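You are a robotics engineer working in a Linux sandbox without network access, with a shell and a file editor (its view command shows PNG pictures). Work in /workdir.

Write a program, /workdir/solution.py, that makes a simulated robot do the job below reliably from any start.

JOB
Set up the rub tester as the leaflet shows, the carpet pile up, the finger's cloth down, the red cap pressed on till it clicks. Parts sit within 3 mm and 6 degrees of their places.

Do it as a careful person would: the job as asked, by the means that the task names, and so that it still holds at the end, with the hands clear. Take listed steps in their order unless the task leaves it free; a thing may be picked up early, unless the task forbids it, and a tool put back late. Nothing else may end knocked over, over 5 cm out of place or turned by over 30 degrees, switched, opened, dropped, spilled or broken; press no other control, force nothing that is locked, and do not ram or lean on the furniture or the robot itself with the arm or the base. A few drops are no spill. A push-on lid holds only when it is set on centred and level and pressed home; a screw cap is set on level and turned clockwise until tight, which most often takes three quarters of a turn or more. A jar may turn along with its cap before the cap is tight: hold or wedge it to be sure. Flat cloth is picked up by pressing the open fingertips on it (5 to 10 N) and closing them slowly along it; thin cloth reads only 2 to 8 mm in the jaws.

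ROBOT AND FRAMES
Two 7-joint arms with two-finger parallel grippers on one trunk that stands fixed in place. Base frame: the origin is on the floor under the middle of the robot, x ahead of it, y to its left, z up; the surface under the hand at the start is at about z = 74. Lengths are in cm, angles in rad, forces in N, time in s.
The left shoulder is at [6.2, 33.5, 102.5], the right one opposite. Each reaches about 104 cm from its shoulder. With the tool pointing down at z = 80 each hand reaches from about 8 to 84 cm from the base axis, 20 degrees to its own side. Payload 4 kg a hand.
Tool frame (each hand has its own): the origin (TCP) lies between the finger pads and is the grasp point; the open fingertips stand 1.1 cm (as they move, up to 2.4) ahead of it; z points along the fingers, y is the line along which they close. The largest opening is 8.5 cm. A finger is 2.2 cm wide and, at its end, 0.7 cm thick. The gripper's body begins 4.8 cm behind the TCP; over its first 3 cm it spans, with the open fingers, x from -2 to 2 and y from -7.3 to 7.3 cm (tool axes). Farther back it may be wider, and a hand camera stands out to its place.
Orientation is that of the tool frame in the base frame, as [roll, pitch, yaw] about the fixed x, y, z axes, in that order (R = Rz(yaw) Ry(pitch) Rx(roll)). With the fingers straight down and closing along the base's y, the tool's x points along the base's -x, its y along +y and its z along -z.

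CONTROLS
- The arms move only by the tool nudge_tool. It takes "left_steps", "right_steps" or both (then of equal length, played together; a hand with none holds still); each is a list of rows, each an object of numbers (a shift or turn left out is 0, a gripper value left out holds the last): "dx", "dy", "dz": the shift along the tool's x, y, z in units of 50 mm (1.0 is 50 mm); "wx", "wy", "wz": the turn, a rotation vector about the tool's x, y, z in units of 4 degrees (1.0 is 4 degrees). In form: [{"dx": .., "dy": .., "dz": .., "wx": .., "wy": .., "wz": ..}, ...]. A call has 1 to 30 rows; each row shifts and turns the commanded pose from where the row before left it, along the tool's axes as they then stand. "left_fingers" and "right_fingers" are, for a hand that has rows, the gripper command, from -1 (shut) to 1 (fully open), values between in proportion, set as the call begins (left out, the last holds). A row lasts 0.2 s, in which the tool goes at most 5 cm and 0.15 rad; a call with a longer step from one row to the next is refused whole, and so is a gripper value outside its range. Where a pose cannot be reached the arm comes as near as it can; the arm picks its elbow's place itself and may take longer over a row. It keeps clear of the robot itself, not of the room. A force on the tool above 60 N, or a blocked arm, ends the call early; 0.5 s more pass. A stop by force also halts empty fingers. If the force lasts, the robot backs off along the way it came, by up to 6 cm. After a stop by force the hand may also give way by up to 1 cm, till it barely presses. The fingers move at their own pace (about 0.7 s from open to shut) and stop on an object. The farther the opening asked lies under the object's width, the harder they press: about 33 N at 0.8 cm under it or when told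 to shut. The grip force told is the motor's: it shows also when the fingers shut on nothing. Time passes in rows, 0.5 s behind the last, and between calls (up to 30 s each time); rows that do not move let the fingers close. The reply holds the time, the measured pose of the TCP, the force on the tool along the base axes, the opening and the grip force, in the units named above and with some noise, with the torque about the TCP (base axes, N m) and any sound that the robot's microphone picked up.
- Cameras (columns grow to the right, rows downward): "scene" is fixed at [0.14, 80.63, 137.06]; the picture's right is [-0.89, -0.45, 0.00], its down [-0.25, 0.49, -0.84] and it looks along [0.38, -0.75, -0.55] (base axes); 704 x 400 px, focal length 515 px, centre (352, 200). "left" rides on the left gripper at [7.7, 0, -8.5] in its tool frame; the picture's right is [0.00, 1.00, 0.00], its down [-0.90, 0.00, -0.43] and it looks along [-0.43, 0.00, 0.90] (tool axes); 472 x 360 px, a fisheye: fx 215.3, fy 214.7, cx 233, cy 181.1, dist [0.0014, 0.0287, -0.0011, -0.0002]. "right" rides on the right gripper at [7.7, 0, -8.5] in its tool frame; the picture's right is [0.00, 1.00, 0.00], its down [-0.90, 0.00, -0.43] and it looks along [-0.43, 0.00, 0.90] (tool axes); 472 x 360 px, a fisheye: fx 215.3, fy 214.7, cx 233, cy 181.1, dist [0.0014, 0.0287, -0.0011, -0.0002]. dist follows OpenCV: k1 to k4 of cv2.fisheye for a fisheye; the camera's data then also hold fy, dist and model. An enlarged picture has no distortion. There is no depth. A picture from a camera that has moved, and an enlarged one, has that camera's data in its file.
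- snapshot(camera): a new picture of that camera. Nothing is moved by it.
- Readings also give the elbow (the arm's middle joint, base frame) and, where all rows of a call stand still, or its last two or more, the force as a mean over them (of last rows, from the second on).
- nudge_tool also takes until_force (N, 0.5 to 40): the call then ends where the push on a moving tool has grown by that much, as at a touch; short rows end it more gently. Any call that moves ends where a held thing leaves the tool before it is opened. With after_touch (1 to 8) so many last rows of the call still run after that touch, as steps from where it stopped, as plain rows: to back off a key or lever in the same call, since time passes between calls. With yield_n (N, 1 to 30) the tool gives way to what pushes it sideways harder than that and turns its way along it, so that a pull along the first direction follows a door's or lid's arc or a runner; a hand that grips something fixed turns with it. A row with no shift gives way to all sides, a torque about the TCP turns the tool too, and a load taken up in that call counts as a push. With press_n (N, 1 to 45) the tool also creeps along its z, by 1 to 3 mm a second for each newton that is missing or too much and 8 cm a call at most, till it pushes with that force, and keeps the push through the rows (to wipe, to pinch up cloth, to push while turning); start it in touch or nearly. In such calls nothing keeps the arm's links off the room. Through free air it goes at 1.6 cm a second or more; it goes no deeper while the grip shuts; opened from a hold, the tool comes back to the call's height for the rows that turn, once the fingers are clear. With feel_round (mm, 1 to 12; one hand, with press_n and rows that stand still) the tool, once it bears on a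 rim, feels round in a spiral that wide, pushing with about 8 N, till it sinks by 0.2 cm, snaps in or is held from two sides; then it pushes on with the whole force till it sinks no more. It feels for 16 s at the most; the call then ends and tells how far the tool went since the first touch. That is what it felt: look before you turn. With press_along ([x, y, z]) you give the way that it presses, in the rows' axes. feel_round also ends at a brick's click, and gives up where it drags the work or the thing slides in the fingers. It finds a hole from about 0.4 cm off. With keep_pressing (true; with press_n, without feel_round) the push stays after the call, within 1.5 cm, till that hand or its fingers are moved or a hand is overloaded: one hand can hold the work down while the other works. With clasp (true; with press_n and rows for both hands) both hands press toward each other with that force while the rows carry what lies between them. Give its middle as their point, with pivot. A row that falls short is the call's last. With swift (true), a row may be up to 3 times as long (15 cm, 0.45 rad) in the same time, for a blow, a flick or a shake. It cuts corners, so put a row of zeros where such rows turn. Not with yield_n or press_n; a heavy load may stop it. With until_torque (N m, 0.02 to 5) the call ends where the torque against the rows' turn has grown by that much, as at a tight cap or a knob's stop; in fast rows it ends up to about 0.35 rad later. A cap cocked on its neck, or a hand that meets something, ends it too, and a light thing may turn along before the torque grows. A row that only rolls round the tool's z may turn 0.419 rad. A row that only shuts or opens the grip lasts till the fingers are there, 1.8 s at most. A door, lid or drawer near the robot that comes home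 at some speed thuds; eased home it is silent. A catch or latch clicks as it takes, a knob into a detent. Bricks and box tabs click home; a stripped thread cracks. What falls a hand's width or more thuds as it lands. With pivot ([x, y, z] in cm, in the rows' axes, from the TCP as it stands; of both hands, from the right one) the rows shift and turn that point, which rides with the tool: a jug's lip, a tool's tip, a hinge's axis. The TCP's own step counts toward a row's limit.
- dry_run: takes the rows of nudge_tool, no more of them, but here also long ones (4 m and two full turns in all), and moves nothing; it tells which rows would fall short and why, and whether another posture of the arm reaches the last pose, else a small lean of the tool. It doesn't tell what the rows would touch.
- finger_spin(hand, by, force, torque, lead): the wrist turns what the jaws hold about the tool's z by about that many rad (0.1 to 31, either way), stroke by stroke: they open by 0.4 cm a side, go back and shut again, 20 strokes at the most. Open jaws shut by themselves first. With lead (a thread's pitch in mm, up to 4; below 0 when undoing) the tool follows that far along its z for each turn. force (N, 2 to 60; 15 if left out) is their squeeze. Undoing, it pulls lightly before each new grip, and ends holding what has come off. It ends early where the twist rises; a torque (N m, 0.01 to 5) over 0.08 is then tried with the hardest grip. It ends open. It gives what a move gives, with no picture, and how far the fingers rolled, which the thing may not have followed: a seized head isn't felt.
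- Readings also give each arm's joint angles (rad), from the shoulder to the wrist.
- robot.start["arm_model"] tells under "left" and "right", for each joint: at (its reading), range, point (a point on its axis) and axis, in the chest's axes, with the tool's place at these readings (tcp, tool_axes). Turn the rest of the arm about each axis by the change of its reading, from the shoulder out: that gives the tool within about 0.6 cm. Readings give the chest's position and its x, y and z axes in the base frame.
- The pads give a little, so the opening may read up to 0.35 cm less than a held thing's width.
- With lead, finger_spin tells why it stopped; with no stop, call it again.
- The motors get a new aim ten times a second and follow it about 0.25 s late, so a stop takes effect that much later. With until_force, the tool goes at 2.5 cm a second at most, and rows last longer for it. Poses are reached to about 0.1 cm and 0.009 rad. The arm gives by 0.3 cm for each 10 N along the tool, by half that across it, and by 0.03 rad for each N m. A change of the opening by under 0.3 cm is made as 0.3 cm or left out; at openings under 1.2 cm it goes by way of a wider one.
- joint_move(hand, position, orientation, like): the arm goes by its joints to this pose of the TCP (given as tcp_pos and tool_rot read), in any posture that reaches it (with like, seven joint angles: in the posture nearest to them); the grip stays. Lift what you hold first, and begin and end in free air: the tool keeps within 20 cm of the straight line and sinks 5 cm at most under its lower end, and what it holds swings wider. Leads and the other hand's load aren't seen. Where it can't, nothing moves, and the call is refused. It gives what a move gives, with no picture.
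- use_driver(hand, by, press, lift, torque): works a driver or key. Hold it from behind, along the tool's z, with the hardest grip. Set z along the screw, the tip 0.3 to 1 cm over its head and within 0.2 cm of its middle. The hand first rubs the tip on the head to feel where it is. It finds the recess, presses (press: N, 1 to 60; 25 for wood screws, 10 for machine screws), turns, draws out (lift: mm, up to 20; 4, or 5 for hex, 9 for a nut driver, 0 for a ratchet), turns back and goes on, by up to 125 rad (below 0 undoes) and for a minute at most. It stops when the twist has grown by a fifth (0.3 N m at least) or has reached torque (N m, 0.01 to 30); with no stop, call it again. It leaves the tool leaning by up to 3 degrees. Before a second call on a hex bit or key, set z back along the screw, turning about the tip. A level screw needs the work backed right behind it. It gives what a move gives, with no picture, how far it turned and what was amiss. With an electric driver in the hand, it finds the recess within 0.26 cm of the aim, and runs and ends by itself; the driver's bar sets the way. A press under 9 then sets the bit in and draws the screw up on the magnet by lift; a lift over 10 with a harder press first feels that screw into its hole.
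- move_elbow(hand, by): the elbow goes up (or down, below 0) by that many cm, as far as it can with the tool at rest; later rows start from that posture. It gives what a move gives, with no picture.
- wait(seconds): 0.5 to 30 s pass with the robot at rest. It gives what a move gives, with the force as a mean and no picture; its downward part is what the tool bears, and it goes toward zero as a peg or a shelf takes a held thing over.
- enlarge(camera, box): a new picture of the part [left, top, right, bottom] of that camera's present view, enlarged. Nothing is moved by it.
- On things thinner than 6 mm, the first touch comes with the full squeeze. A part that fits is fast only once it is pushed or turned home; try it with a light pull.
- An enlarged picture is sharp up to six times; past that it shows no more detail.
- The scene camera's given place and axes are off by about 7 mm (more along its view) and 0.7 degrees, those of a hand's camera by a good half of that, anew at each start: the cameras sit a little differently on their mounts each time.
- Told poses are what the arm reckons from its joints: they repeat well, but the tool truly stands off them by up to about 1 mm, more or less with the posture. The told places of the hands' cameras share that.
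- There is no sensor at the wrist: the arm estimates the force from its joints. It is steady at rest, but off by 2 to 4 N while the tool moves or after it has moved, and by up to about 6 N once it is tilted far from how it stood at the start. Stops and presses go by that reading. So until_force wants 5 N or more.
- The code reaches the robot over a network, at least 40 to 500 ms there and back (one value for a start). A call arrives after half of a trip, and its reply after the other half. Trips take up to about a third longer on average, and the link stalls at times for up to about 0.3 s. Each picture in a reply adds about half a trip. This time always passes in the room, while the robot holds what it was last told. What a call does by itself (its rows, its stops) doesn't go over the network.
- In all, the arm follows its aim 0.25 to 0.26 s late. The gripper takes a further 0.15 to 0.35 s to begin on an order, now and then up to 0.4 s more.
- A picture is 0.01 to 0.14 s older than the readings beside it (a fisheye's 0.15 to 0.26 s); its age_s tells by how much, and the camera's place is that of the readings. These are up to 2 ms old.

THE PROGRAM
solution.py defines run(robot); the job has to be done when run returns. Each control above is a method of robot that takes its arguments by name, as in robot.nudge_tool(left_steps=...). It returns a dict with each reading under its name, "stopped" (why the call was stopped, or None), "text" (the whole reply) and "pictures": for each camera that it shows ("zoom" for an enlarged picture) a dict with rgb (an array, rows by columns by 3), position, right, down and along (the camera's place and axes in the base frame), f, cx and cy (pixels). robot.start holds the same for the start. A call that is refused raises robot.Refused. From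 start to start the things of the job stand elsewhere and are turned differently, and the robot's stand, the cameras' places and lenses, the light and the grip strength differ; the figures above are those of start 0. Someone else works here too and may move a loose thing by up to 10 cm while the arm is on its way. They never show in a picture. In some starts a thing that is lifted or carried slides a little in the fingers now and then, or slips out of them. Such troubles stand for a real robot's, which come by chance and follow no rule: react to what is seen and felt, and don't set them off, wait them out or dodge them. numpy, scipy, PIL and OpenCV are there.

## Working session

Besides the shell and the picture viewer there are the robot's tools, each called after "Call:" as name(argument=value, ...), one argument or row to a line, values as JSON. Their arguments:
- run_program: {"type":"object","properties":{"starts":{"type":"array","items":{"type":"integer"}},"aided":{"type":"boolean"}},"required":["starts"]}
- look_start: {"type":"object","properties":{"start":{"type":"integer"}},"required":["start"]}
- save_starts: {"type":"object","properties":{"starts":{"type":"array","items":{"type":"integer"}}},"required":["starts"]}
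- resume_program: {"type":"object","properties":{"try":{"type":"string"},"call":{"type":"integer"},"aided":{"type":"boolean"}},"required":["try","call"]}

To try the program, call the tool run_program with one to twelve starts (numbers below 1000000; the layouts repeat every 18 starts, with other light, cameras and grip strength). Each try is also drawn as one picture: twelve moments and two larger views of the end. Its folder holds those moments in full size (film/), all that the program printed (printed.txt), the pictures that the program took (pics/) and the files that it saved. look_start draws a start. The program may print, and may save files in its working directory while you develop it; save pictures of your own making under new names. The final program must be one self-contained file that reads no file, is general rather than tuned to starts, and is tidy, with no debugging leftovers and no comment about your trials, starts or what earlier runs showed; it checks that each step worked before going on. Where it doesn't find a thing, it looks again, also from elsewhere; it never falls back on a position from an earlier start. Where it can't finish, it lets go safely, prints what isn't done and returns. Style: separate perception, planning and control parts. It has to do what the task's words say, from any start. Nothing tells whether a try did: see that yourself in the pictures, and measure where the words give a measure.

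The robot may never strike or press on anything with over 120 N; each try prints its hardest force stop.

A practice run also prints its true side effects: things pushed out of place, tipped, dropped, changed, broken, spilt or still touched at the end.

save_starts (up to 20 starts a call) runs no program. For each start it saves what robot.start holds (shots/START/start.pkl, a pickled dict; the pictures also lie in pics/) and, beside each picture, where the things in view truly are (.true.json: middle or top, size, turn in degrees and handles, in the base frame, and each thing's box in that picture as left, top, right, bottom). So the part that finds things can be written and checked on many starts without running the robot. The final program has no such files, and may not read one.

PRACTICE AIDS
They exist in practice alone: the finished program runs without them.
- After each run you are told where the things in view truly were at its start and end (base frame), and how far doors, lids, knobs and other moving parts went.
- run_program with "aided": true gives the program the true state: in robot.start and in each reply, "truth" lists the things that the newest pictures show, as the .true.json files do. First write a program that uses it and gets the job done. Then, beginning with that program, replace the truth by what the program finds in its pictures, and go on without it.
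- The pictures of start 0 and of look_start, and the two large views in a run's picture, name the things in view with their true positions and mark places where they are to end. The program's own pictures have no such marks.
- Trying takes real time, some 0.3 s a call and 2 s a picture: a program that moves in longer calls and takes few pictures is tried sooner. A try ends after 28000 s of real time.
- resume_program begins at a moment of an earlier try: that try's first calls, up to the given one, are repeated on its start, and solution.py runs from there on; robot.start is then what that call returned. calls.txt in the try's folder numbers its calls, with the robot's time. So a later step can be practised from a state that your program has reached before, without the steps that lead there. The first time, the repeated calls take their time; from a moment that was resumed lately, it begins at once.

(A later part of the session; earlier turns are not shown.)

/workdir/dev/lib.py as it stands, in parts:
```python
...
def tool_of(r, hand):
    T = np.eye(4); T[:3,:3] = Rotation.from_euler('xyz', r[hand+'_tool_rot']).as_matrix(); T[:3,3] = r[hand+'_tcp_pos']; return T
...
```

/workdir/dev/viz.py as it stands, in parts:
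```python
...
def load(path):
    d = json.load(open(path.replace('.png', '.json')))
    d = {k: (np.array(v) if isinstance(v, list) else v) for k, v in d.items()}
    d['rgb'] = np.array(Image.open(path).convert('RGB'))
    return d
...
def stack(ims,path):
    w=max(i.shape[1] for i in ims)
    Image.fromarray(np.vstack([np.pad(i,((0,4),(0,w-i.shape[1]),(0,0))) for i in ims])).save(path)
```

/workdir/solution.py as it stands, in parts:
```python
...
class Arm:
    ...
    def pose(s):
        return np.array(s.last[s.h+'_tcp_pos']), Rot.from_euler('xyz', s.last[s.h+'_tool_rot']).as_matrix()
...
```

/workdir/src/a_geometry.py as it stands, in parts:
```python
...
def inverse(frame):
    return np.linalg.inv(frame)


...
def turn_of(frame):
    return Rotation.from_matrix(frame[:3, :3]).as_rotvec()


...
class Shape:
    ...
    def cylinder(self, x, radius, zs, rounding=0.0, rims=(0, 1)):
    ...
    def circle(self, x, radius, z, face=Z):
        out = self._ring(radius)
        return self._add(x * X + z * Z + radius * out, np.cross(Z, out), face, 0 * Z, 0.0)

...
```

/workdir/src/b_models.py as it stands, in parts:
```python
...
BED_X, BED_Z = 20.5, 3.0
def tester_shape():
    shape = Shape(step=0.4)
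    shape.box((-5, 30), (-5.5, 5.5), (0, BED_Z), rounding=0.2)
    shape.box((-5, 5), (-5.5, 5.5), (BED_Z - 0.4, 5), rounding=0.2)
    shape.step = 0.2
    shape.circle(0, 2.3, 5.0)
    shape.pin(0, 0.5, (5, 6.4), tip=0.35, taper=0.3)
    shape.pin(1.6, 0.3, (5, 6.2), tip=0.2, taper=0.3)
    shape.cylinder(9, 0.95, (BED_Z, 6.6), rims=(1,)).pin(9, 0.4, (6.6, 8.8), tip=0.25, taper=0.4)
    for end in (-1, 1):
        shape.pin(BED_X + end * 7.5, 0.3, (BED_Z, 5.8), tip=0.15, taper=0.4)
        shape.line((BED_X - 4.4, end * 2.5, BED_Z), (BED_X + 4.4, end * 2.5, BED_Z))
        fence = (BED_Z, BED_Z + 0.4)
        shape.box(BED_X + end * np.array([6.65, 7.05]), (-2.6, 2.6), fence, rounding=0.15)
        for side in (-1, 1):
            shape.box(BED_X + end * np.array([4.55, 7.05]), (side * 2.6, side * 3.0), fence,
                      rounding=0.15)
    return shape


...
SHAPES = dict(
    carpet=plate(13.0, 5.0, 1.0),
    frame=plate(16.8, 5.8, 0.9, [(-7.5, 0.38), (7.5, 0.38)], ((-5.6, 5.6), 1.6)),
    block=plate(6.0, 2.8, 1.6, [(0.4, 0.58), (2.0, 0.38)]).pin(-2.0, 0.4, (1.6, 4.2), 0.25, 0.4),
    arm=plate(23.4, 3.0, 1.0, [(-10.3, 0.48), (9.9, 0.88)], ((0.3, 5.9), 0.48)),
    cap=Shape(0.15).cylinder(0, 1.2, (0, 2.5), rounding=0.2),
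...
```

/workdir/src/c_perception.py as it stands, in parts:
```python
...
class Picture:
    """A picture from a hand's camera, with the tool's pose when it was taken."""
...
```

```bash
cd /workdir; python3 - <<'EOF'
s=open('src/b_models.py').read()
s=s.replace("(0, BED_Z), rounding=0.2)","(0, BED_Z), rounding=0.3)").replace("(BED_Z - 0.4, 5), rounding=0.2)","(BED_Z - 0.6, 5), rounding=0.3)")
s=s.replace("shape.circle(0, 2.3, 5.0)","shape.circle(0, 2.3, 5.02)")
s=s.replace("shape.cylinder(9, 0.95, (BED_Z, 6.6), rims=(1,)).pin","shape.cylinder(9, 0.9, (BED_Z, 6.6), 0.05, (1,)).pin")
s=s.replace("BED_Z + 0.4","BED_Z + 0.5").replace("6.65, 7.05","6.6, 7.0").replace("4.55, 7.05","4.5, 7.0").replace("rounding=0.15","rounding=0.13")
open('src/b_models.py','w').write(s)
EOF
cat > src/e_control.py <<'EOF'

# ======================================================================================
# Control
# ======================================================================================

DOWN = pose(turn=np.pi * Y)
FULL_OPENING = 8.5


def hovering(place, yaw):
    """The tool pointing down at a place; at a yaw of 0 its camera is toward the robot."""
    return pose(place, yaw * Z) @ DOWN


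class Hand:
    """One arm with its gripper and camera."""

    def __init__(self, robot, side):
        self.robot, self.side = robot, side
        model = robot.start["arm_model"][side]
        self.shoulder = np.add(robot.start["chest position"], model["point"][1])
        self._read(robot.start)
        self.wide = Picture(robot.start["pictures"][side], self.tool, self.opening)
        self.mount = inverse(self.tool) @ camera_pose(robot.start["pictures"][side])

    def _read(self, reply):
        turn = Rotation.from_euler("xyz", reply[f"{self.side}_tool_rot"]).as_rotvec()
        self.tool = pose(reply[f"{self.side}_tcp_pos"], turn)
        self.opening = reply[f"{self.side}_opening"]
        self.force = np.array(reply[f"{self.side}_wrist_force"])
        self.resting = False
        return reply

    def bearing(self, tool):
        return np.arctan2(*(tool[:2, 3] - self.shoulder[:2])[::-1])

    def winding(self, tool):
        """The tool's yaw against the arm's bearing, which the last joint has to make up."""
        twist = Rotation.from_matrix((tool @ DOWN)[:3, :3]).as_quat()
        return (2 * np.arctan2(twist[2], twist[3]) - self.bearing(tool) - 0.2) % (2 * np.pi)

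    def rows(self, start, goal, step):
        """Rows along a straight line, turning the way that the wrist's range allows."""
        spin = (self.winding(goal) + self.bearing(goal)
                - self.winding(start) - self.bearing(start))
        lean = turn_of(inverse(start) @ pose(turn=-spin * Z) @ goal)
        way = goal[:3, 3] - start[:3, 3]
        count = int(1 + max(np.linalg.norm(way) / step, (abs(spin) + np.linalg.norm(lean)) / 0.13))
        rows, last = [], start
        for share in np.arange(1, count + 1) / count:
            here = pose(turn=share * spin * Z) @ start @ pose(turn=share * lean)
            here[:3, 3] = start[:3, 3] + share * way
            change, last = inverse(last) @ here, here
            values = np.r_[change[:3, 3] / 5, np.degrees(turn_of(change)) / 4]
            rows.append(dict(zip(("dx", "dy", "dz", "wx", "wy", "wz"), map(float, values))))
        return rows

    def play(self, rows, opening=None, **options):
        """Runs rows until they end or are stopped, and returns the last reply."""
        if opening is not None:
            options[f"{self.side}_fingers"] = float(np.clip(2 * opening / FULL_OPENING - 1, -1, 1))
        for first in range(0, len(rows), 30):
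            options[f"{self.side}_steps"] = rows[first:first + 30]
            reply = self._read(self.robot.nudge_tool(**options))
            if reply["stopped"]:
                break
        return reply

    def move(self, *goals, step=3.5, **options):
        rows = [row for start, goal in zip((self.tool,) + goals, goals)
                for row in self.rows(start, goal, step)]
        return self.play(rows, **options)

    def rest(self):
        """Waits until the tool stands still."""
        for _ in range(4):
            if self.resting:
                break
            before = self.tool
            self._read(self.robot.wait(seconds=0.5))
            self.resting = np.linalg.norm(self.tool[:3, 3] - before[:3, 3]) < 0.04

    def snapshot(self):
        self.rest()
        return Picture(self.robot.snapshot(camera=self.side)["pictures"][self.side],
                       self.tool, self.opening)

    def enlarge(self, box):
        self.rest()
        reply = self.robot.enlarge(camera=self.side, box=[int(edge) for edge in box])
        return Picture(reply["pictures"]["zoom"], self.tool, self.opening)

EOF
cat >> src/c_perception.py <<'EOF'

def camera_pose(data):
    axes = np.stack([data["right"], data["down"], data["along"]], axis=1)
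    return pose(data["position"], Rotation.from_matrix(axes).as_rotvec())

EOF
cat > dev/wrap.py <<'EOF'

import pickle as _pickle, time as _time
class _Log:
    def __init__(s, robot):
        s.robot = robot; s.start = robot.start; s.Refused = robot.Refused; s.log = [('start', {}, s.slim(robot.start))]
    @staticmethod
    def slim(r):
        r = dict(r); r['pictures'] = {c: {k: v for k, v in p.items() if k != 'rgb'} for c, p in r['pictures'].items()}; return r
    def __getattr__(s, n):
        f = getattr(s.robot, n)
        def g(**k):
            try: r = f(**k)
            except s.Refused as e:
                s.log.append((n, k, {'refused': str(e), 'pictures': {}})); raise
            s.log.append((n, k, s.slim(r))); return r
        return g
_run = run
def run(robot):
    robot = _Log(robot)
    try: _run(robot)
    finally: _pickle.dump(robot.log, open('log.pkl', 'wb'))
EOF
cat >> dev/lib.py <<'EOF'
def load_log(d):
    log = pickle.load(open(d+'/log.pkl', 'rb'))
    fs = sorted(glob.glob(d+'/pics/*.png'))
    first = {f.split('_')[-1][:-4]: f for f in fs if os.path.basename(f).startswith('000')}
    rest = iter([f for f in fs if not os.path.basename(f).startswith('000')])
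    for n, k, r in log:
        for c, p in r['pictures'].items():
            p['file'] = first[c] if n == 'start' else next(rest)
            p['rgb'] = np.array(Image.open(p['file']).convert('RGB'))
    return log
def pictures_of(log, hand='left'):
    out = []
    for n, k, r in log:
        if hand+'_tcp_pos' in r: last = r
        if n in ('enlarge', 'snapshot') and k['camera'] == hand:
            c = list(r['pictures'].values())[0]
            p = Picture(c, tool_of(last, hand), last[hand+'_opening']); p.file = c['file']; out.append(p)
    return out
def truth(i):
    T = {}
    for c in ('scene', 'left', 'right'):
        for t in json.load(open(f'/workdir/shots/{i%18}/pics/000_{c}.true.json'))['things']:
            for n in SHAPES:
                if n in t['name']: T[n] = pose(t['centre'][:2]+[74.0], np.radians(t['yaw'])*Z)
    return T
EOF
cat src/*.py > solution.py; cat >> solution.py <<'EOF'
def run(robot):
    L, R = Hand(robot, 'left'), Hand(robot, 'right')
    R.move(hovering((35, -38, 110), -np.pi/2))
    for y in (34, 10, -14):
        r = L.move(hovering((44, y, 99), -np.pi/2))
        print(r['left_tcp_pos'], r['left_joint angles'], r['stopped'], r['right_joint angles'])
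        L.snapshot()
        for box in ((60, 10, 260, 210), (206, 10, 406, 210)): L.enlarge(box)
EOF
cat dev/wrap.py >> solution.py
```

```text
(no output)
```

Call:
run_program(
  starts=[0,1,2,3,4,5,6,7,8,9,10,11],
)

```text
start 0: the program ran to its end; ended at 16 s after 18 calls; force stops 0; side effects: none; picture: runs/006_start0/film.png
truly, at the start (base frame, cm): purple carpet specimen middle [47.1, -12.5, 74.5], turned 145.0 degrees; hold-down frame middle [29.8, -2.0, 74.4], turned -82.0 degrees; crank block middle [39.1, 34.4, 76.1], turned -95.0 degrees; rubbing arm middle [30.5, 26.4, 74.5], turned -91.0 degrees; rubbing finger middle [44.4, 9.4, 77.8], turned -80.0 degrees; blue ring weight middle [45.0, 39.7, 75.1], turned -85.0 degrees; red retaining cap middle [25.7, 19.0, 75.2], turned 162.0 degrees; green tube plug middle [36.6, -25.3, 74.7], turned 179.0 degrees; yellow tube plug middle [44.6, -25.3, 74.7], turned 179.0 degrees; green tube plug middle [28.6, -25.3, 74.7], turned 179.0 degrees; leaflet middle [72.3, 10.2, 87.3], turned -94.0 degrees
truly, at the end (base frame, cm): purple carpet specimen middle [47.1, -12.5, 74.5], turned 145.0 degrees; hold-down frame middle [29.8, -2.0, 74.4], turned -82.0 degrees; crank block middle [39.1, 34.4, 76.1], turned -95.0 degrees; rubbing arm middle [30.5, 26.4, 74.5], turned -91.0 degrees; rubbing finger middle [44.4, 9.4, 77.8], turned -80.0 degrees; blue ring weight middle [45.0, 39.7, 75.1], turned -85.0 degrees; red retaining cap middle [25.7, 19.0, 75.2], turned 162.0 degrees; yellow tube plug middle [44.6, -25.3, 74.7], turned 179.0 degrees; green tube plug middle [36.6, -25.3, 74.7], turned 179.0 degrees; green tube plug middle [28.6, -25.3, 74.7], turned 179.0 degrees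; blue tube plug middle [32.6, -43.3, 74.7], turned 179.0 degrees; blue tube plug middle [40.6, -43.3, 74.7], turned 179.0 degrees; leaflet middle [72.3, 10.2, 87.3], turned -94.0 degrees
[44.02, 34.0, 99.05] [0.438, 0.248, 0.583, 1.798, -0.147, 1.141, -1.377] None [0.297, -0.058, 0.445, 1.74, 0.026, 1.459, 1.716]
[43.93, 9.95, 99.01] [0.873, 0.382, 0.466, 1.599, -0.18, 1.201, -1.936] None [0.298, -0.059, 0.445, 1.74, 0.026, 1.459, 1.714]
[44.04, -14.05, 99.0] [1.051, 0.78, 0.396, 0.902, -0.272, 1.504, -2.311] None [0.298, -0.059, 0.445, 1.74, 0.026, 1.459, 1.714]

start 1: the program ran to its end; ended at 18 s after 18 calls; force stops 0; side effects: none; picture: runs/006_start1/film.png
truly, at the start (base frame, cm): purple carpet specimen middle [44.2, -1.6, 74.5], turned 149.0 degrees; hold-down frame middle [43.1, 13.4, 74.4], turned -24.0 degrees; crank block middle [47.8, 43.7, 76.1], turned -102.0 degrees; rubbing arm middle [36.4, 39.8, 74.5], turned 97.0 degrees; rubbing finger middle [49.5, 26.8, 77.8], turned -114.0 degrees; blue ring weight middle [58.9, 41.3, 75.1], turned 72.0 degrees; red retaining cap middle [36.3, 24.8, 75.2], turned -177.0 degrees; green tube plug middle [33.6, -20.3, 74.7], turned 179.0 degrees; green tube plug middle [41.6, -20.3, 74.7], turned 179.0 degrees; yellow tube plug middle [49.6, -20.3, 74.7], turned 179.0 degrees
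truly, at the end (base frame, cm): purple carpet specimen middle [44.2, -1.6, 74.5], turned 149.0 degrees; hold-down frame middle [43.1, 13.4, 74.4], turned -24.0 degrees; crank block middle [47.8, 43.7, 76.1], turned -102.0 degrees; rubbing arm middle [36.4, 39.8, 74.5], turned 97.0 degrees; rubbing finger middle [49.5, 26.8, 77.8], turned -114.0 degrees; blue ring weight middle [58.9, 41.3, 75.1], turned 72.0 degrees; red retaining cap middle [36.3, 24.8, 75.2], turned -177.0 degrees; green tube plug middle [41.6, -20.3, 74.7], turned 179.0 degrees; yellow tube plug middle [49.6, -20.3, 74.7], turned 179.0 degrees; green tube plug middle [33.6, -20.3, 74.7], turned 179.0 degrees; blue tube plug middle [45.6, -38.3, 74.7], turned 179.0 degrees; blue tube plug middle [37.6, -38.3, 74.7], turned 179.0 degrees
[44.04, 34.0, 99.01] [0.22, 0.234, 0.307, 1.789, -0.073, 1.134, -1.461] None [0.271, -0.059, 0.419, 1.738, 0.024, 1.459, 1.714]
[44.02, 9.95, 98.98] [0.654, 0.368, 0.157, 1.588, -0.059, 1.185, -2.058] None [0.271, -0.059, 0.419, 1.738, 0.024, 1.459, 1.714]
[43.92, -14.07, 99.04] [0.942, 0.764, 0.131, 0.899, -0.093, 1.485, -2.412] None [0.271, -0.059, 0.419, 1.74, 0.024, 1.457, 1.714]

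start 2: the program ran to its end; ended at 17 s after 17 calls; force stops 0; side effects: none; picture: runs/006_start2/film.png
truly, at the start (base frame, cm): purple carpet specimen middle [56.7, -9.4, 74.5], turned -65.0 degrees; hold-down frame middle [43.4, -1.9, 74.4], turned 93.0 degrees; crank block middle [47.6, 40.3, 76.1], turned 69.0 degrees; rubbing arm middle [41.0, 32.4, 74.5], turned -96.0 degrees; rubbing finger middle [46.9, 19.2, 77.8], turned -72.0 degrees; blue ring weight middle [56.2, 38.3, 75.1], turned -59.0 degrees; red retaining cap middle [39.2, 15.3, 75.2], turned -124.0 degrees; green tube plug middle [38.6, -25.3, 74.7], turned 179.0 degrees; green tube plug middle [46.6, -25.3, 74.7], turned 179.0 degrees; yellow tube plug middle [54.6, -25.3, 74.7], turned 179.0 degrees
truly, at the end (base frame, cm): purple carpet specimen middle [56.7, -9.4, 74.5], turned -65.0 degrees; hold-down frame middle [43.4, -1.9, 74.4], turned 93.0 degrees; crank block middle [47.6, 40.3, 76.1], turned 69.0 degrees; rubbing arm middle [41.0, 32.4, 74.5], turned -96.0 degrees; rubbing finger middle [46.9, 19.2, 77.8], turned -72.0 degrees; blue ring weight middle [56.2, 38.3, 75.1], turned -59.0 degrees; red retaining cap middle [39.2, 15.3, 75.2], turned -124.0 degrees; green tube plug middle [46.6, -25.3, 74.7], turned 179.0 degrees; green tube plug middle [38.6, -25.3, 74.7], turned 179.0 degrees; yellow tube plug middle [54.6, -25.3, 74.7], turned 179.0 degrees; blue tube plug middle [42.6, -43.3, 74.7], turned 179.0 degrees; blue tube plug middle [50.6, -43.3, 74.7], turned 179.0 degrees
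[44.01, 33.95, 99.01] [0.258, 0.234, 0.356, 1.791, -0.089, 1.134, -1.443] None [0.218, -0.059, 0.372, 1.738, 0.019, 1.457, 1.724]
[43.94, 10.1, 99.01] [0.682, 0.368, 0.204, 1.59, -0.08, 1.192, -2.035] None [0.218, -0.059, 0.372, 1.738, 0.019, 1.457, 1.724]
[43.88, -13.97, 98.98] [0.96, 0.763, 0.171, 0.904, -0.117, 1.485, -2.393] None [0.218, -0.059, 0.372, 1.74, 0.019, 1.456, 1.724]

start 3: the program ran to its end; ended at 20 s after 18 calls; force stops 0; side effects: none; picture: runs/006_start3/film.png
truly, at the start (base frame, cm): purple carpet specimen middle [54.1, -3.0, 74.5], turned -16.0 degrees; hold-down frame middle [39.5, 14.2, 74.4], turned -7.0 degrees; crank block middle [40.7, 43.5, 76.1], turned -26.0 degrees; rubbing arm middle [32.3, 32.9, 74.5], turned -89.0 degrees; rubbing finger middle [41.7, 21.3, 77.8], turned -89.0 degrees; blue ring weight middle [57.7, 52.1, 75.1], turned 71.0 degrees; red retaining cap middle [45.7, 22.3, 75.2], turned -153.0 degrees; green tube plug middle [33.6, -15.3, 74.7], turned 179.0 degrees; green tube plug middle [41.6, -15.3, 74.7], turned 179.0 degrees; yellow tube plug middle [49.6, -15.3, 74.7], turned 179.0 degrees; blue tube plug middle [37.6, -33.3, 74.7], turned 179.0 degrees; blue tube plug middle [45.6, -33.3, 74.7], turned 179.0 degrees
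truly, at the end (base frame, cm): purple carpet specimen middle [54.1, -3.0, 74.5], turned -16.0 degrees; hold-down frame middle [39.5, 14.2, 74.4], turned -7.0 degrees; crank block middle [40.7, 43.5, 76.1], turned -26.0 degrees; rubbing arm middle [32.3, 32.9, 74.5], turned -89.0 degrees; rubbing finger middle [41.7, 21.3, 77.8], turned -89.0 degrees; blue ring weight middle [57.7, 52.1, 75.1], turned 71.0 degrees; red retaining cap middle [45.7, 22.3, 75.2], turned -153.0 degrees; green tube plug middle [41.6, -15.3, 74.7], turned 179.0 degrees; yellow tube plug middle [49.6, -15.3, 74.7], turned 179.0 degrees; green tube plug middle [33.6, -15.3, 74.7], turned 179.0 degrees; blue tube plug middle [45.6, -33.3, 74.7], turned 179.0 degrees; blue tube plug middle [37.6, -33.3, 74.7], turned 179.0 degrees
[43.98, 33.99, 99.02] [0.197, 0.23, 0.286, 1.791, -0.075, 1.133, -1.457] None [0.22, -0.056, 0.374, 1.735, 0.019, 1.463, 1.719]
[43.89, 9.93, 98.84] [0.641, 0.372, 0.136, 1.587, -0.051, 1.19, -2.063] None [0.22, -0.056, 0.374, 1.735, 0.021, 1.463, 1.719]
[44.07, -14.07, 99.0] [0.937, 0.77, 0.117, 0.89, -0.079, 1.491, -2.416] None [0.222, -0.056, 0.372, 1.735, 0.021, 1.463, 1.719]

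start 4: the program ran to its end; ended at 24 s after 18 calls; force stops 0; side effects: none; picture: runs/006_start4/film.png
truly, at the start (base frame, cm): purple carpet specimen middle [38.2, 11.8, 74.5], turned 116.0 degrees; hold-down frame middle [40.8, -8.5, 74.4], turned -154.0 degrees; crank block middle [53.4, 38.2, 76.1], turned -78.0 degrees; rubbing arm middle [32.1, 45.1, 74.5], turned 79.0 degrees; rubbing finger middle [38.4, 26.5, 77.8], turned -103.0 degrees; blue ring weight middle [28.9, 14.9, 75.1], turned -89.0 degrees; red retaining cap middle [29.1, 5.6, 75.2], turned 109.0 degrees; green tube plug middle [36.6, -25.3, 74.7], turned 179.0 degrees; yellow tube plug middle [44.6, -25.3, 74.7], turned 179.0 degrees; green tube plug middle [28.6, -25.3, 74.7], turned 179.0 degrees; leaflet middle [75.8, 3.3, 87.3], turned -87.0 degrees
truly, at the end (base frame, cm): purple carpet specimen middle [38.2, 11.8, 74.5], turned 116.0 degrees; hold-down frame middle [40.8, -8.5, 74.4], turned -154.0 degrees; crank block middle [53.4, 38.2, 76.1], turned -78.0 degrees; rubbing arm middle [32.1, 45.1, 74.5], turned 79.0 degrees; rubbing finger middle [38.4, 26.5, 77.8], turned -103.0 degrees; blue ring weight middle [28.9, 14.9, 75.1], turned -89.0 degrees; red retaining cap middle [29.1, 5.6, 75.2], turned 109.0 degrees; yellow tube plug middle [44.6, -25.3, 74.7], turned 179.0 degrees; green tube plug middle [36.6, -25.3, 74.7], turned 179.0 degrees; green tube plug middle [28.6, -25.3, 74.7], turned 179.0 degrees; blue tube plug middle [32.6, -43.3, 74.7], turned 179.0 degrees; blue tube plug middle [40.6, -43.3, 74.7], turned 179.0 degrees; leaflet middle [75.8, 3.3, 87.3], turned -87.0 degrees
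[43.97, 33.96, 98.97] [0.082, 0.229, 0.134, 1.789, -0.031, 1.127, -1.51] None [0.377, -0.066, 0.518, 1.742, 0.03, 1.457, 1.71]
[43.95, 10.14, 99.18] [0.536, 0.368, -0.005, 1.581, 0.0, 1.192, -2.108] None [0.377, -0.066, 0.518, 1.742, 0.03, 1.457, 1.71]
[43.87, -14.1, 99.04] [0.876, 0.766, -0.035, 0.894, 0.024, 1.482, -2.473] None [0.377, -0.066, 0.518, 1.742, 0.03, 1.457, 1.71]

start 5: the program ran to its end; ended at 21 s after 17 calls; force stops 0; side effects: none; picture: runs/006_start5/film.png
truly, at the start (base frame, cm): purple carpet specimen middle [63.2, -11.8, 74.5], turned -60.0 degrees; hold-down frame middle [47.3, -1.3, 74.4], turned -121.0 degrees; crank block middle [56.3, 36.5, 76.1], turned -68.0 degrees; rubbing arm middle [43.8, 31.9, 74.5], turned -91.0 degrees; rubbing finger middle [58.2, 11.0, 77.8], turned -77.0 degrees; blue ring weight middle [58.6, 16.9, 75.1], turned -100.0 degrees; red retaining cap middle [49.1, 30.8, 75.2], turned 139.0 degrees; green tube plug middle [43.6, -25.3, 74.7], turned 179.0 degrees; green tube plug middle [51.6, -25.3, 74.7], turned 179.0 degrees; yellow tube plug middle [59.6, -25.3, 74.7], turned 179.0 degrees
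truly, at the end (base frame, cm): purple carpet specimen middle [63.2, -11.8, 74.5], turned -60.0 degrees; hold-down frame middle [47.3, -1.3, 74.4], turned -121.0 degrees; rubbing arm middle [43.8, 31.9, 74.5], turned -91.0 degrees; rubbing finger middle [58.2, 11.0, 77.8], turned -77.0 degrees; blue ring weight middle [58.6, 16.9, 75.1], turned -100.0 degrees; green tube plug middle [43.6, -25.3, 74.7], turned 179.0 degrees; green tube plug middle [51.6, -25.3, 74.7], turned 179.0 degrees; yellow tube plug middle [59.6, -25.3, 74.7], turned 179.0 degrees; blue tube plug middle [47.6, -43.3, 74.7], turned 179.0 degrees; blue tube plug middle [55.6, -43.3, 74.7], turned 179.0 degrees
[44.01, 33.99, 99.02] [0.171, 0.23, 0.248, 1.787, -0.063, 1.133, -1.475] None [0.164, -0.054, 0.318, 1.735, 0.019, 1.457, 1.724]
[43.95, 9.97, 99.05] [0.614, 0.37, 0.101, 1.583, -0.04, 1.194, -2.077] None [0.164, -0.054, 0.316, 1.735, 0.019, 1.457, 1.724]
[43.84, -14.01, 98.95] [0.927, 0.757, 0.086, 0.911, -0.056, 1.471, -2.424] None [0.164, -0.054, 0.316, 1.735, 0.019, 1.457, 1.724]

start 6: the program ran to its end; ended at 18 s after 17 calls; force stops 0; side effects: none; picture: runs/006_start6/film.png
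truly, at the start (base frame, cm): purple carpet specimen middle [61.8, -6.9, 74.5], turned -120.0 degrees; hold-down frame middle [46.9, -4.3, 74.4], turned 101.0 degrees; crank block middle [54.3, 19.8, 76.1], turned 105.0 degrees; rubbing arm middle [46.8, 37.1, 74.5], turned -108.0 degrees; rubbing finger middle [59.3, 31.0, 77.8], turned -120.0 degrees; blue ring weight middle [47.7, 13.1, 75.1], turned -180.0 degrees; red retaining cap middle [42.4, 18.7, 75.2], turned -15.0 degrees; green tube plug middle [43.6, -20.3, 74.7], turned 179.0 degrees; green tube plug middle [51.6, -20.3, 74.7], turned 179.0 degrees; yellow tube plug middle [59.6, -20.3, 74.7], turned 179.0 degrees
truly, at the end (base frame, cm): purple carpet specimen middle [61.8, -6.9, 74.5], turned -120.0 degrees; hold-down frame middle [46.9, -4.3, 74.4], turned 101.0 degrees; crank block middle [54.3, 19.8, 76.1], turned 105.0 degrees; rubbing arm middle [46.8, 37.1, 74.5], turned -108.0 degrees; rubbing finger middle [59.3, 31.0, 77.8], turned -120.0 degrees; blue ring weight middle [47.7, 13.1, 75.1], turned -180.0 degrees; red retaining cap middle [42.4, 18.7, 75.2], turned -15.0 degrees; green tube plug middle [43.6, -20.3, 74.7], turned 179.0 degrees; green tube plug middle [51.6, -20.3, 74.7], turned 179.0 degrees; yellow tube plug middle [59.6, -20.3, 74.7], turned 179.0 degrees; blue tube plug middle [47.6, -38.3, 74.7], turned 179.0 degrees; blue tube plug middle [55.6, -38.3, 74.7], turned 179.0 degrees
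[44.03, 33.94, 98.97] [0.415, 0.248, 0.557, 1.796, -0.143, 1.141, -1.382] None [0.176, -0.058, 0.333, 1.737, 0.017, 1.457, 1.728]
[43.97, 10.1, 99.07] [0.827, 0.375, 0.401, 1.599, -0.148, 1.196, -1.962] None [0.176, -0.058, 0.333, 1.737, 0.017, 1.457, 1.728]
[43.98, -14.01, 98.94] [1.037, 0.775, 0.363, 0.908, -0.251, 1.497, -2.32] None [0.176, -0.058, 0.333, 1.737, 0.017, 1.457, 1.726]

start 7: the program ran to its end; ended at 24 s after 18 calls; force stops 0; side effects: none; picture: runs/006_start7/film.png
truly, at the start (base frame, cm): purple carpet specimen middle [56.5, -8.1, 74.5], turned -56.0 degrees; hold-down frame middle [40.2, -5.8, 74.4], turned 93.0 degrees; crank block middle [54.4, 39.0, 76.1], turned -22.0 degrees; rubbing arm middle [40.5, 22.4, 74.5], turned 105.0 degrees; rubbing finger middle [50.8, 30.6, 77.8], turned -55.0 degrees; blue ring weight middle [50.6, 10.5, 75.1], turned 149.0 degrees; red retaining cap middle [44.5, 39.9, 75.2], turned 178.0 degrees; green tube plug middle [38.6, -25.3, 74.7], turned 179.0 degrees; green tube plug middle [46.6, -25.3, 74.7], turned 179.0 degrees; yellow tube plug middle [54.6, -25.3, 74.7], turned 179.0 degrees
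truly, at the end (base frame, cm): purple carpet specimen middle [56.5, -8.1, 74.5], turned -56.0 degrees; hold-down frame middle [40.2, -5.8, 74.4], turned 93.0 degrees; rubbing arm middle [40.5, 22.4, 74.5], turned 105.0 degrees; blue ring weight middle [50.6, 10.5, 75.1], turned 149.0 degrees; green tube plug middle [46.6, -25.3, 74.7], turned 179.0 degrees; green tube plug middle [38.6, -25.3, 74.7], turned 179.0 degrees; yellow tube plug middle [54.6, -25.3, 74.7], turned 179.0 degrees; blue tube plug middle [42.6, -43.3, 74.7], turned 179.0 degrees; blue tube plug middle [50.6, -43.3, 74.7], turned 179.0 degrees
[43.92, 33.97, 98.99] [0.48, 0.253, 0.641, 1.801, -0.166, 1.143, -1.353] None [0.293, -0.063, 0.438, 1.742, 0.026, 1.454, 1.716]
[44.03, 9.98, 98.9] [0.911, 0.396, 0.525, 1.593, -0.202, 1.21, -1.918] None [0.293, -0.063, 0.438, 1.742, 0.028, 1.454, 1.714]
[43.99, -13.95, 99.03] [1.068, 0.78, 0.447, 0.911, -0.309, 1.506, -2.292] None [0.293, -0.063, 0.438, 1.742, 0.026, 1.454, 1.714]

start 8: the program ran to its end; ended at 16 s after 17 calls; force stops 0; side effects: none; picture: runs/006_start8/film.png
truly, at the start (base frame, cm): purple carpet specimen middle [47.7, -1.4, 74.5], turned -114.0 degrees; hold-down frame middle [36.6, 0.1, 74.4], turned -80.0 degrees; crank block middle [52.4, 39.2, 76.1], turned -26.0 degrees; rubbing arm middle [35.8, 29.1, 74.5], turned 93.0 degrees; rubbing finger middle [45.2, 28.8, 77.8], turned -125.0 degrees; blue ring weight middle [50.2, 16.0, 75.1], turned -134.0 degrees; red retaining cap middle [44.1, 15.0, 75.2], turned -172.0 degrees; green tube plug middle [33.6, -25.3, 74.7], turned 179.0 degrees; green tube plug middle [41.6, -25.3, 74.7], turned 179.0 degrees; yellow tube plug middle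 [49.6, -25.3, 74.7], turned 179.0 degrees
truly, at the end (base frame, cm): purple carpet specimen middle [47.7, -1.4, 74.5], turned -114.0 degrees; hold-down frame middle [36.6, 0.1, 74.4], turned -80.0 degrees; crank block middle [52.4, 39.2, 76.1], turned -26.0 degrees; rubbing arm middle [35.8, 29.1, 74.5], turned 93.0 degrees; rubbing finger middle [45.2, 28.8, 77.8], turned -125.0 degrees; blue ring weight middle [50.2, 16.0, 75.1], turned -134.0 degrees; red retaining cap middle [44.1, 15.0, 75.2], turned -172.0 degrees; green tube plug middle [41.6, -25.3, 74.7], turned 179.0 degrees; yellow tube plug middle [49.6, -25.3, 74.7], turned 179.0 degrees; green tube plug middle [33.6, -25.3, 74.7], turned 179.0 degrees; blue tube plug middle [37.6, -43.3, 74.7], turned 179.0 degrees; blue tube plug middle [45.6, -43.3, 74.7], turned 179.0 degrees; leaflet middle [79.7, 4.3, 87.3], turned -109.0 degrees
[43.92, 34.03, 98.99] [0.154, 0.229, 0.223, 1.792, -0.051, 1.127, -1.478] None [0.126, -0.056, 0.288, 1.737, 0.012, 1.456, 1.73]
[44.07, 10.04, 99.05] [0.595, 0.368, 0.079, 1.587, -0.031, 1.187, -2.08] None [0.126, -0.056, 0.286, 1.737, 0.012, 1.456, 1.73]
[43.98, -14.04, 98.9] [0.918, 0.764, 0.068, 0.901, -0.044, 1.477, -2.435] None [0.127, -0.056, 0.286, 1.737, 0.012, 1.456, 1.73]

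start 9: the program ran to its end; ended at 17 s after 17 calls; force stops 0; side effects: none; picture: runs/006_start9/film.png
truly, at the start (base frame, cm): purple carpet specimen middle [54.6, -0.3, 74.5], turned -93.0 degrees; hold-down frame middle [44.0, -12.1, 74.4], turned -105.0 degrees; crank block middle [54.1, 43.1, 76.1], turned 42.0 degrees; rubbing arm middle [47.5, 19.8, 74.5], turned -81.0 degrees; rubbing finger middle [59.5, 12.2, 77.8], turned -76.0 degrees; blue ring weight middle [56.4, 32.1, 75.1], turned -60.0 degrees; red retaining cap middle [45.2, 0.5, 75.2], turned -3.0 degrees; green tube plug middle [43.6, -25.3, 74.7], turned 179.0 degrees; green tube plug middle [51.6, -25.3, 74.7], turned 179.0 degrees; yellow tube plug middle [59.6, -25.3, 74.7], turned 179.0 degrees
truly, at the end (base frame, cm): purple carpet specimen middle [54.6, -0.3, 74.5], turned -93.0 degrees; hold-down frame middle [44.0, -12.1, 74.4], turned -105.0 degrees; crank block middle [54.1, 43.1, 76.1], turned 42.0 degrees; rubbing arm middle [47.5, 19.8, 74.5], turned -81.0 degrees; rubbing finger middle [59.5, 12.2, 77.8], turned -76.0 degrees; blue ring weight middle [56.4, 32.1, 75.1], turned -60.0 degrees; red retaining cap middle [45.2, 0.5, 75.2], turned -3.0 degrees; green tube plug middle [43.6, -25.3, 74.7], turned 179.0 degrees; green tube plug middle [51.6, -25.3, 74.7], turned 179.0 degrees; yellow tube plug middle [59.6, -25.3, 74.7], turned 179.0 degrees; blue tube plug middle [47.6, -43.3, 74.7], turned 179.0 degrees; blue tube plug middle [55.6, -43.3, 74.7], turned 179.0 degrees
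[43.98, 33.96, 99.06] [0.478, 0.255, 0.639, 1.796, -0.166, 1.148, -1.358] None [-0.157, -0.044, 0.017, 1.73, 0.002, 1.457, 1.742]
[43.87, 10.04, 98.98] [0.909, 0.389, 0.524, 1.604, -0.204, 1.203, -1.915] None [-0.157, -0.044, 0.017, 1.73, 0.002, 1.456, 1.742]
[43.88, -14.06, 98.84] [1.075, 0.78, 0.445, 0.916, -0.304, 1.499, -2.293] None [-0.157, -0.044, 0.017, 1.73, 0.002, 1.456, 1.744]

start 10: the program ran to its end; ended at 18 s after 16 calls; force stops 0; side effects: none; picture: runs/006_start10/film.png
truly, at the start (base frame, cm): purple carpet specimen middle [55.1, -10.6, 74.5], turned 14.0 degrees; hold-down frame middle [36.2, -4.2, 74.4], turned -95.0 degrees; crank block middle [42.4, 27.2, 76.1], turned 124.0 degrees; rubbing arm middle [34.3, 21.6, 74.5], turned -101.0 degrees; rubbing finger middle [41.3, 21.1, 77.8], turned -64.0 degrees; blue ring weight middle [49.4, 8.5, 75.1], turned 12.0 degrees; red retaining cap middle [54.1, 41.0, 75.2], turned -85.0 degrees; green tube plug middle [33.6, -25.3, 74.7], turned 179.0 degrees; green tube plug middle [41.6, -25.3, 74.7], turned 179.0 degrees; yellow tube plug middle [49.6, -25.3, 74.7], turned 179.0 degrees
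truly, at the end (base frame, cm): purple carpet specimen middle [55.1, -10.6, 74.5], turned 14.0 degrees; hold-down frame middle [36.2, -4.2, 74.4], turned -95.0 degrees; crank block middle [42.4, 27.2, 76.1], turned 124.0 degrees; rubbing arm middle [34.3, 21.6, 74.5], turned -101.0 degrees; rubbing finger middle [41.3, 21.1, 77.8], turned -64.0 degrees; blue ring weight middle [49.4, 8.5, 75.1], turned 12.0 degrees; red retaining cap middle [54.1, 41.0, 75.2], turned -85.0 degrees; green tube plug middle [41.6, -25.3, 74.7], turned 179.0 degrees; yellow tube plug middle [49.6, -25.3, 74.7], turned 179.0 degrees; green tube plug middle [33.6, -25.3, 74.7], turned 179.0 degrees; blue tube plug middle [37.6, -43.3, 74.7], turned 179.0 degrees; blue tube plug middle [45.6, -43.3, 74.7], turned 179.0 degrees; leaflet middle [77.1, 10.4, 87.3], turned -94.0 degrees
[43.99, 33.96, 98.95] [0.555, 0.267, 0.742, 1.803, -0.197, 1.148, -1.316] None [0.169, -0.054, 0.323, 1.737, 0.017, 1.456, 1.721]
[43.99, 10.02, 99.05] [0.974, 0.407, 0.625, 1.597, -0.248, 1.22, -1.871] None [0.169, -0.054, 0.323, 1.737, 0.017, 1.456, 1.721]
[44.08, -13.91, 98.93] [1.11, 0.796, 0.557, 0.908, -0.384, 1.525, -2.25] None [0.169, -0.054, 0.323, 1.737, 0.017, 1.456, 1.721]

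start 11: the program ran to its end; ended at 16 s after 17 calls; force stops 0; side effects: none; picture: runs/006_start11/film.png
truly, at the start (base frame, cm): purple carpet specimen middle [53.5, -3.9, 74.5], turned 91.0 degrees; hold-down frame middle [42.9, -1.0, 74.4], turned -88.0 degrees; crank block middle [48.4, 25.9, 76.1], turned 41.0 degrees; rubbing arm middle [48.3, 43.2, 74.5], turned 72.0 degrees; rubbing finger middle [54.3, 23.6, 77.8], turned -86.0 degrees; blue ring weight middle [54.7, 14.3, 75.1], turned 48.0 degrees; red retaining cap middle [48.2, 14.0, 75.2], turned -120.0 degrees; green tube plug middle [43.6, -25.3, 74.7], turned 179.0 degrees; green tube plug middle [51.6, -25.3, 74.7], turned 179.0 degrees
truly, at the end (base frame, cm): purple carpet specimen middle [53.5, -3.9, 74.5], turned 91.0 degrees; hold-down frame middle [42.9, -1.0, 74.4], turned -88.0 degrees; crank block middle [48.4, 25.9, 76.1], turned 41.0 degrees; rubbing arm middle [48.3, 43.2, 74.5], turned 72.0 degrees; blue ring weight middle [54.7, 14.3, 75.1], turned 48.0 degrees; red retaining cap middle [48.2, 14.0, 75.2], turned -120.0 degrees; green tube plug middle [43.6, -25.3, 74.7], turned 179.0 degrees; green tube plug middle [51.6, -25.3, 74.7], turned 179.0 degrees; yellow tube plug middle [59.6, -25.3, 74.7], turned 179.0 degrees; blue tube plug middle [47.6, -43.3, 74.7], turned 179.0 degrees; blue tube plug middle [55.6, -43.3, 74.7], turned 179.0 degrees
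[43.98, 33.98, 99.05] [0.414, 0.246, 0.552, 1.796, -0.138, 1.141, -1.382] None [0.171, -0.051, 0.323, 1.733, 0.019, 1.461, 1.724]
[44.05, 10.07, 99.0] [0.822, 0.377, 0.396, 1.597, -0.15, 1.192, -1.965] None [0.171, -0.052, 0.323, 1.733, 0.019, 1.461, 1.724]
[44.1, -14.04, 99.01] [1.035, 0.775, 0.363, 0.904, -0.253, 1.497, -2.323] None [0.171, -0.052, 0.323, 1.733, 0.019, 1.461, 1.724]
```

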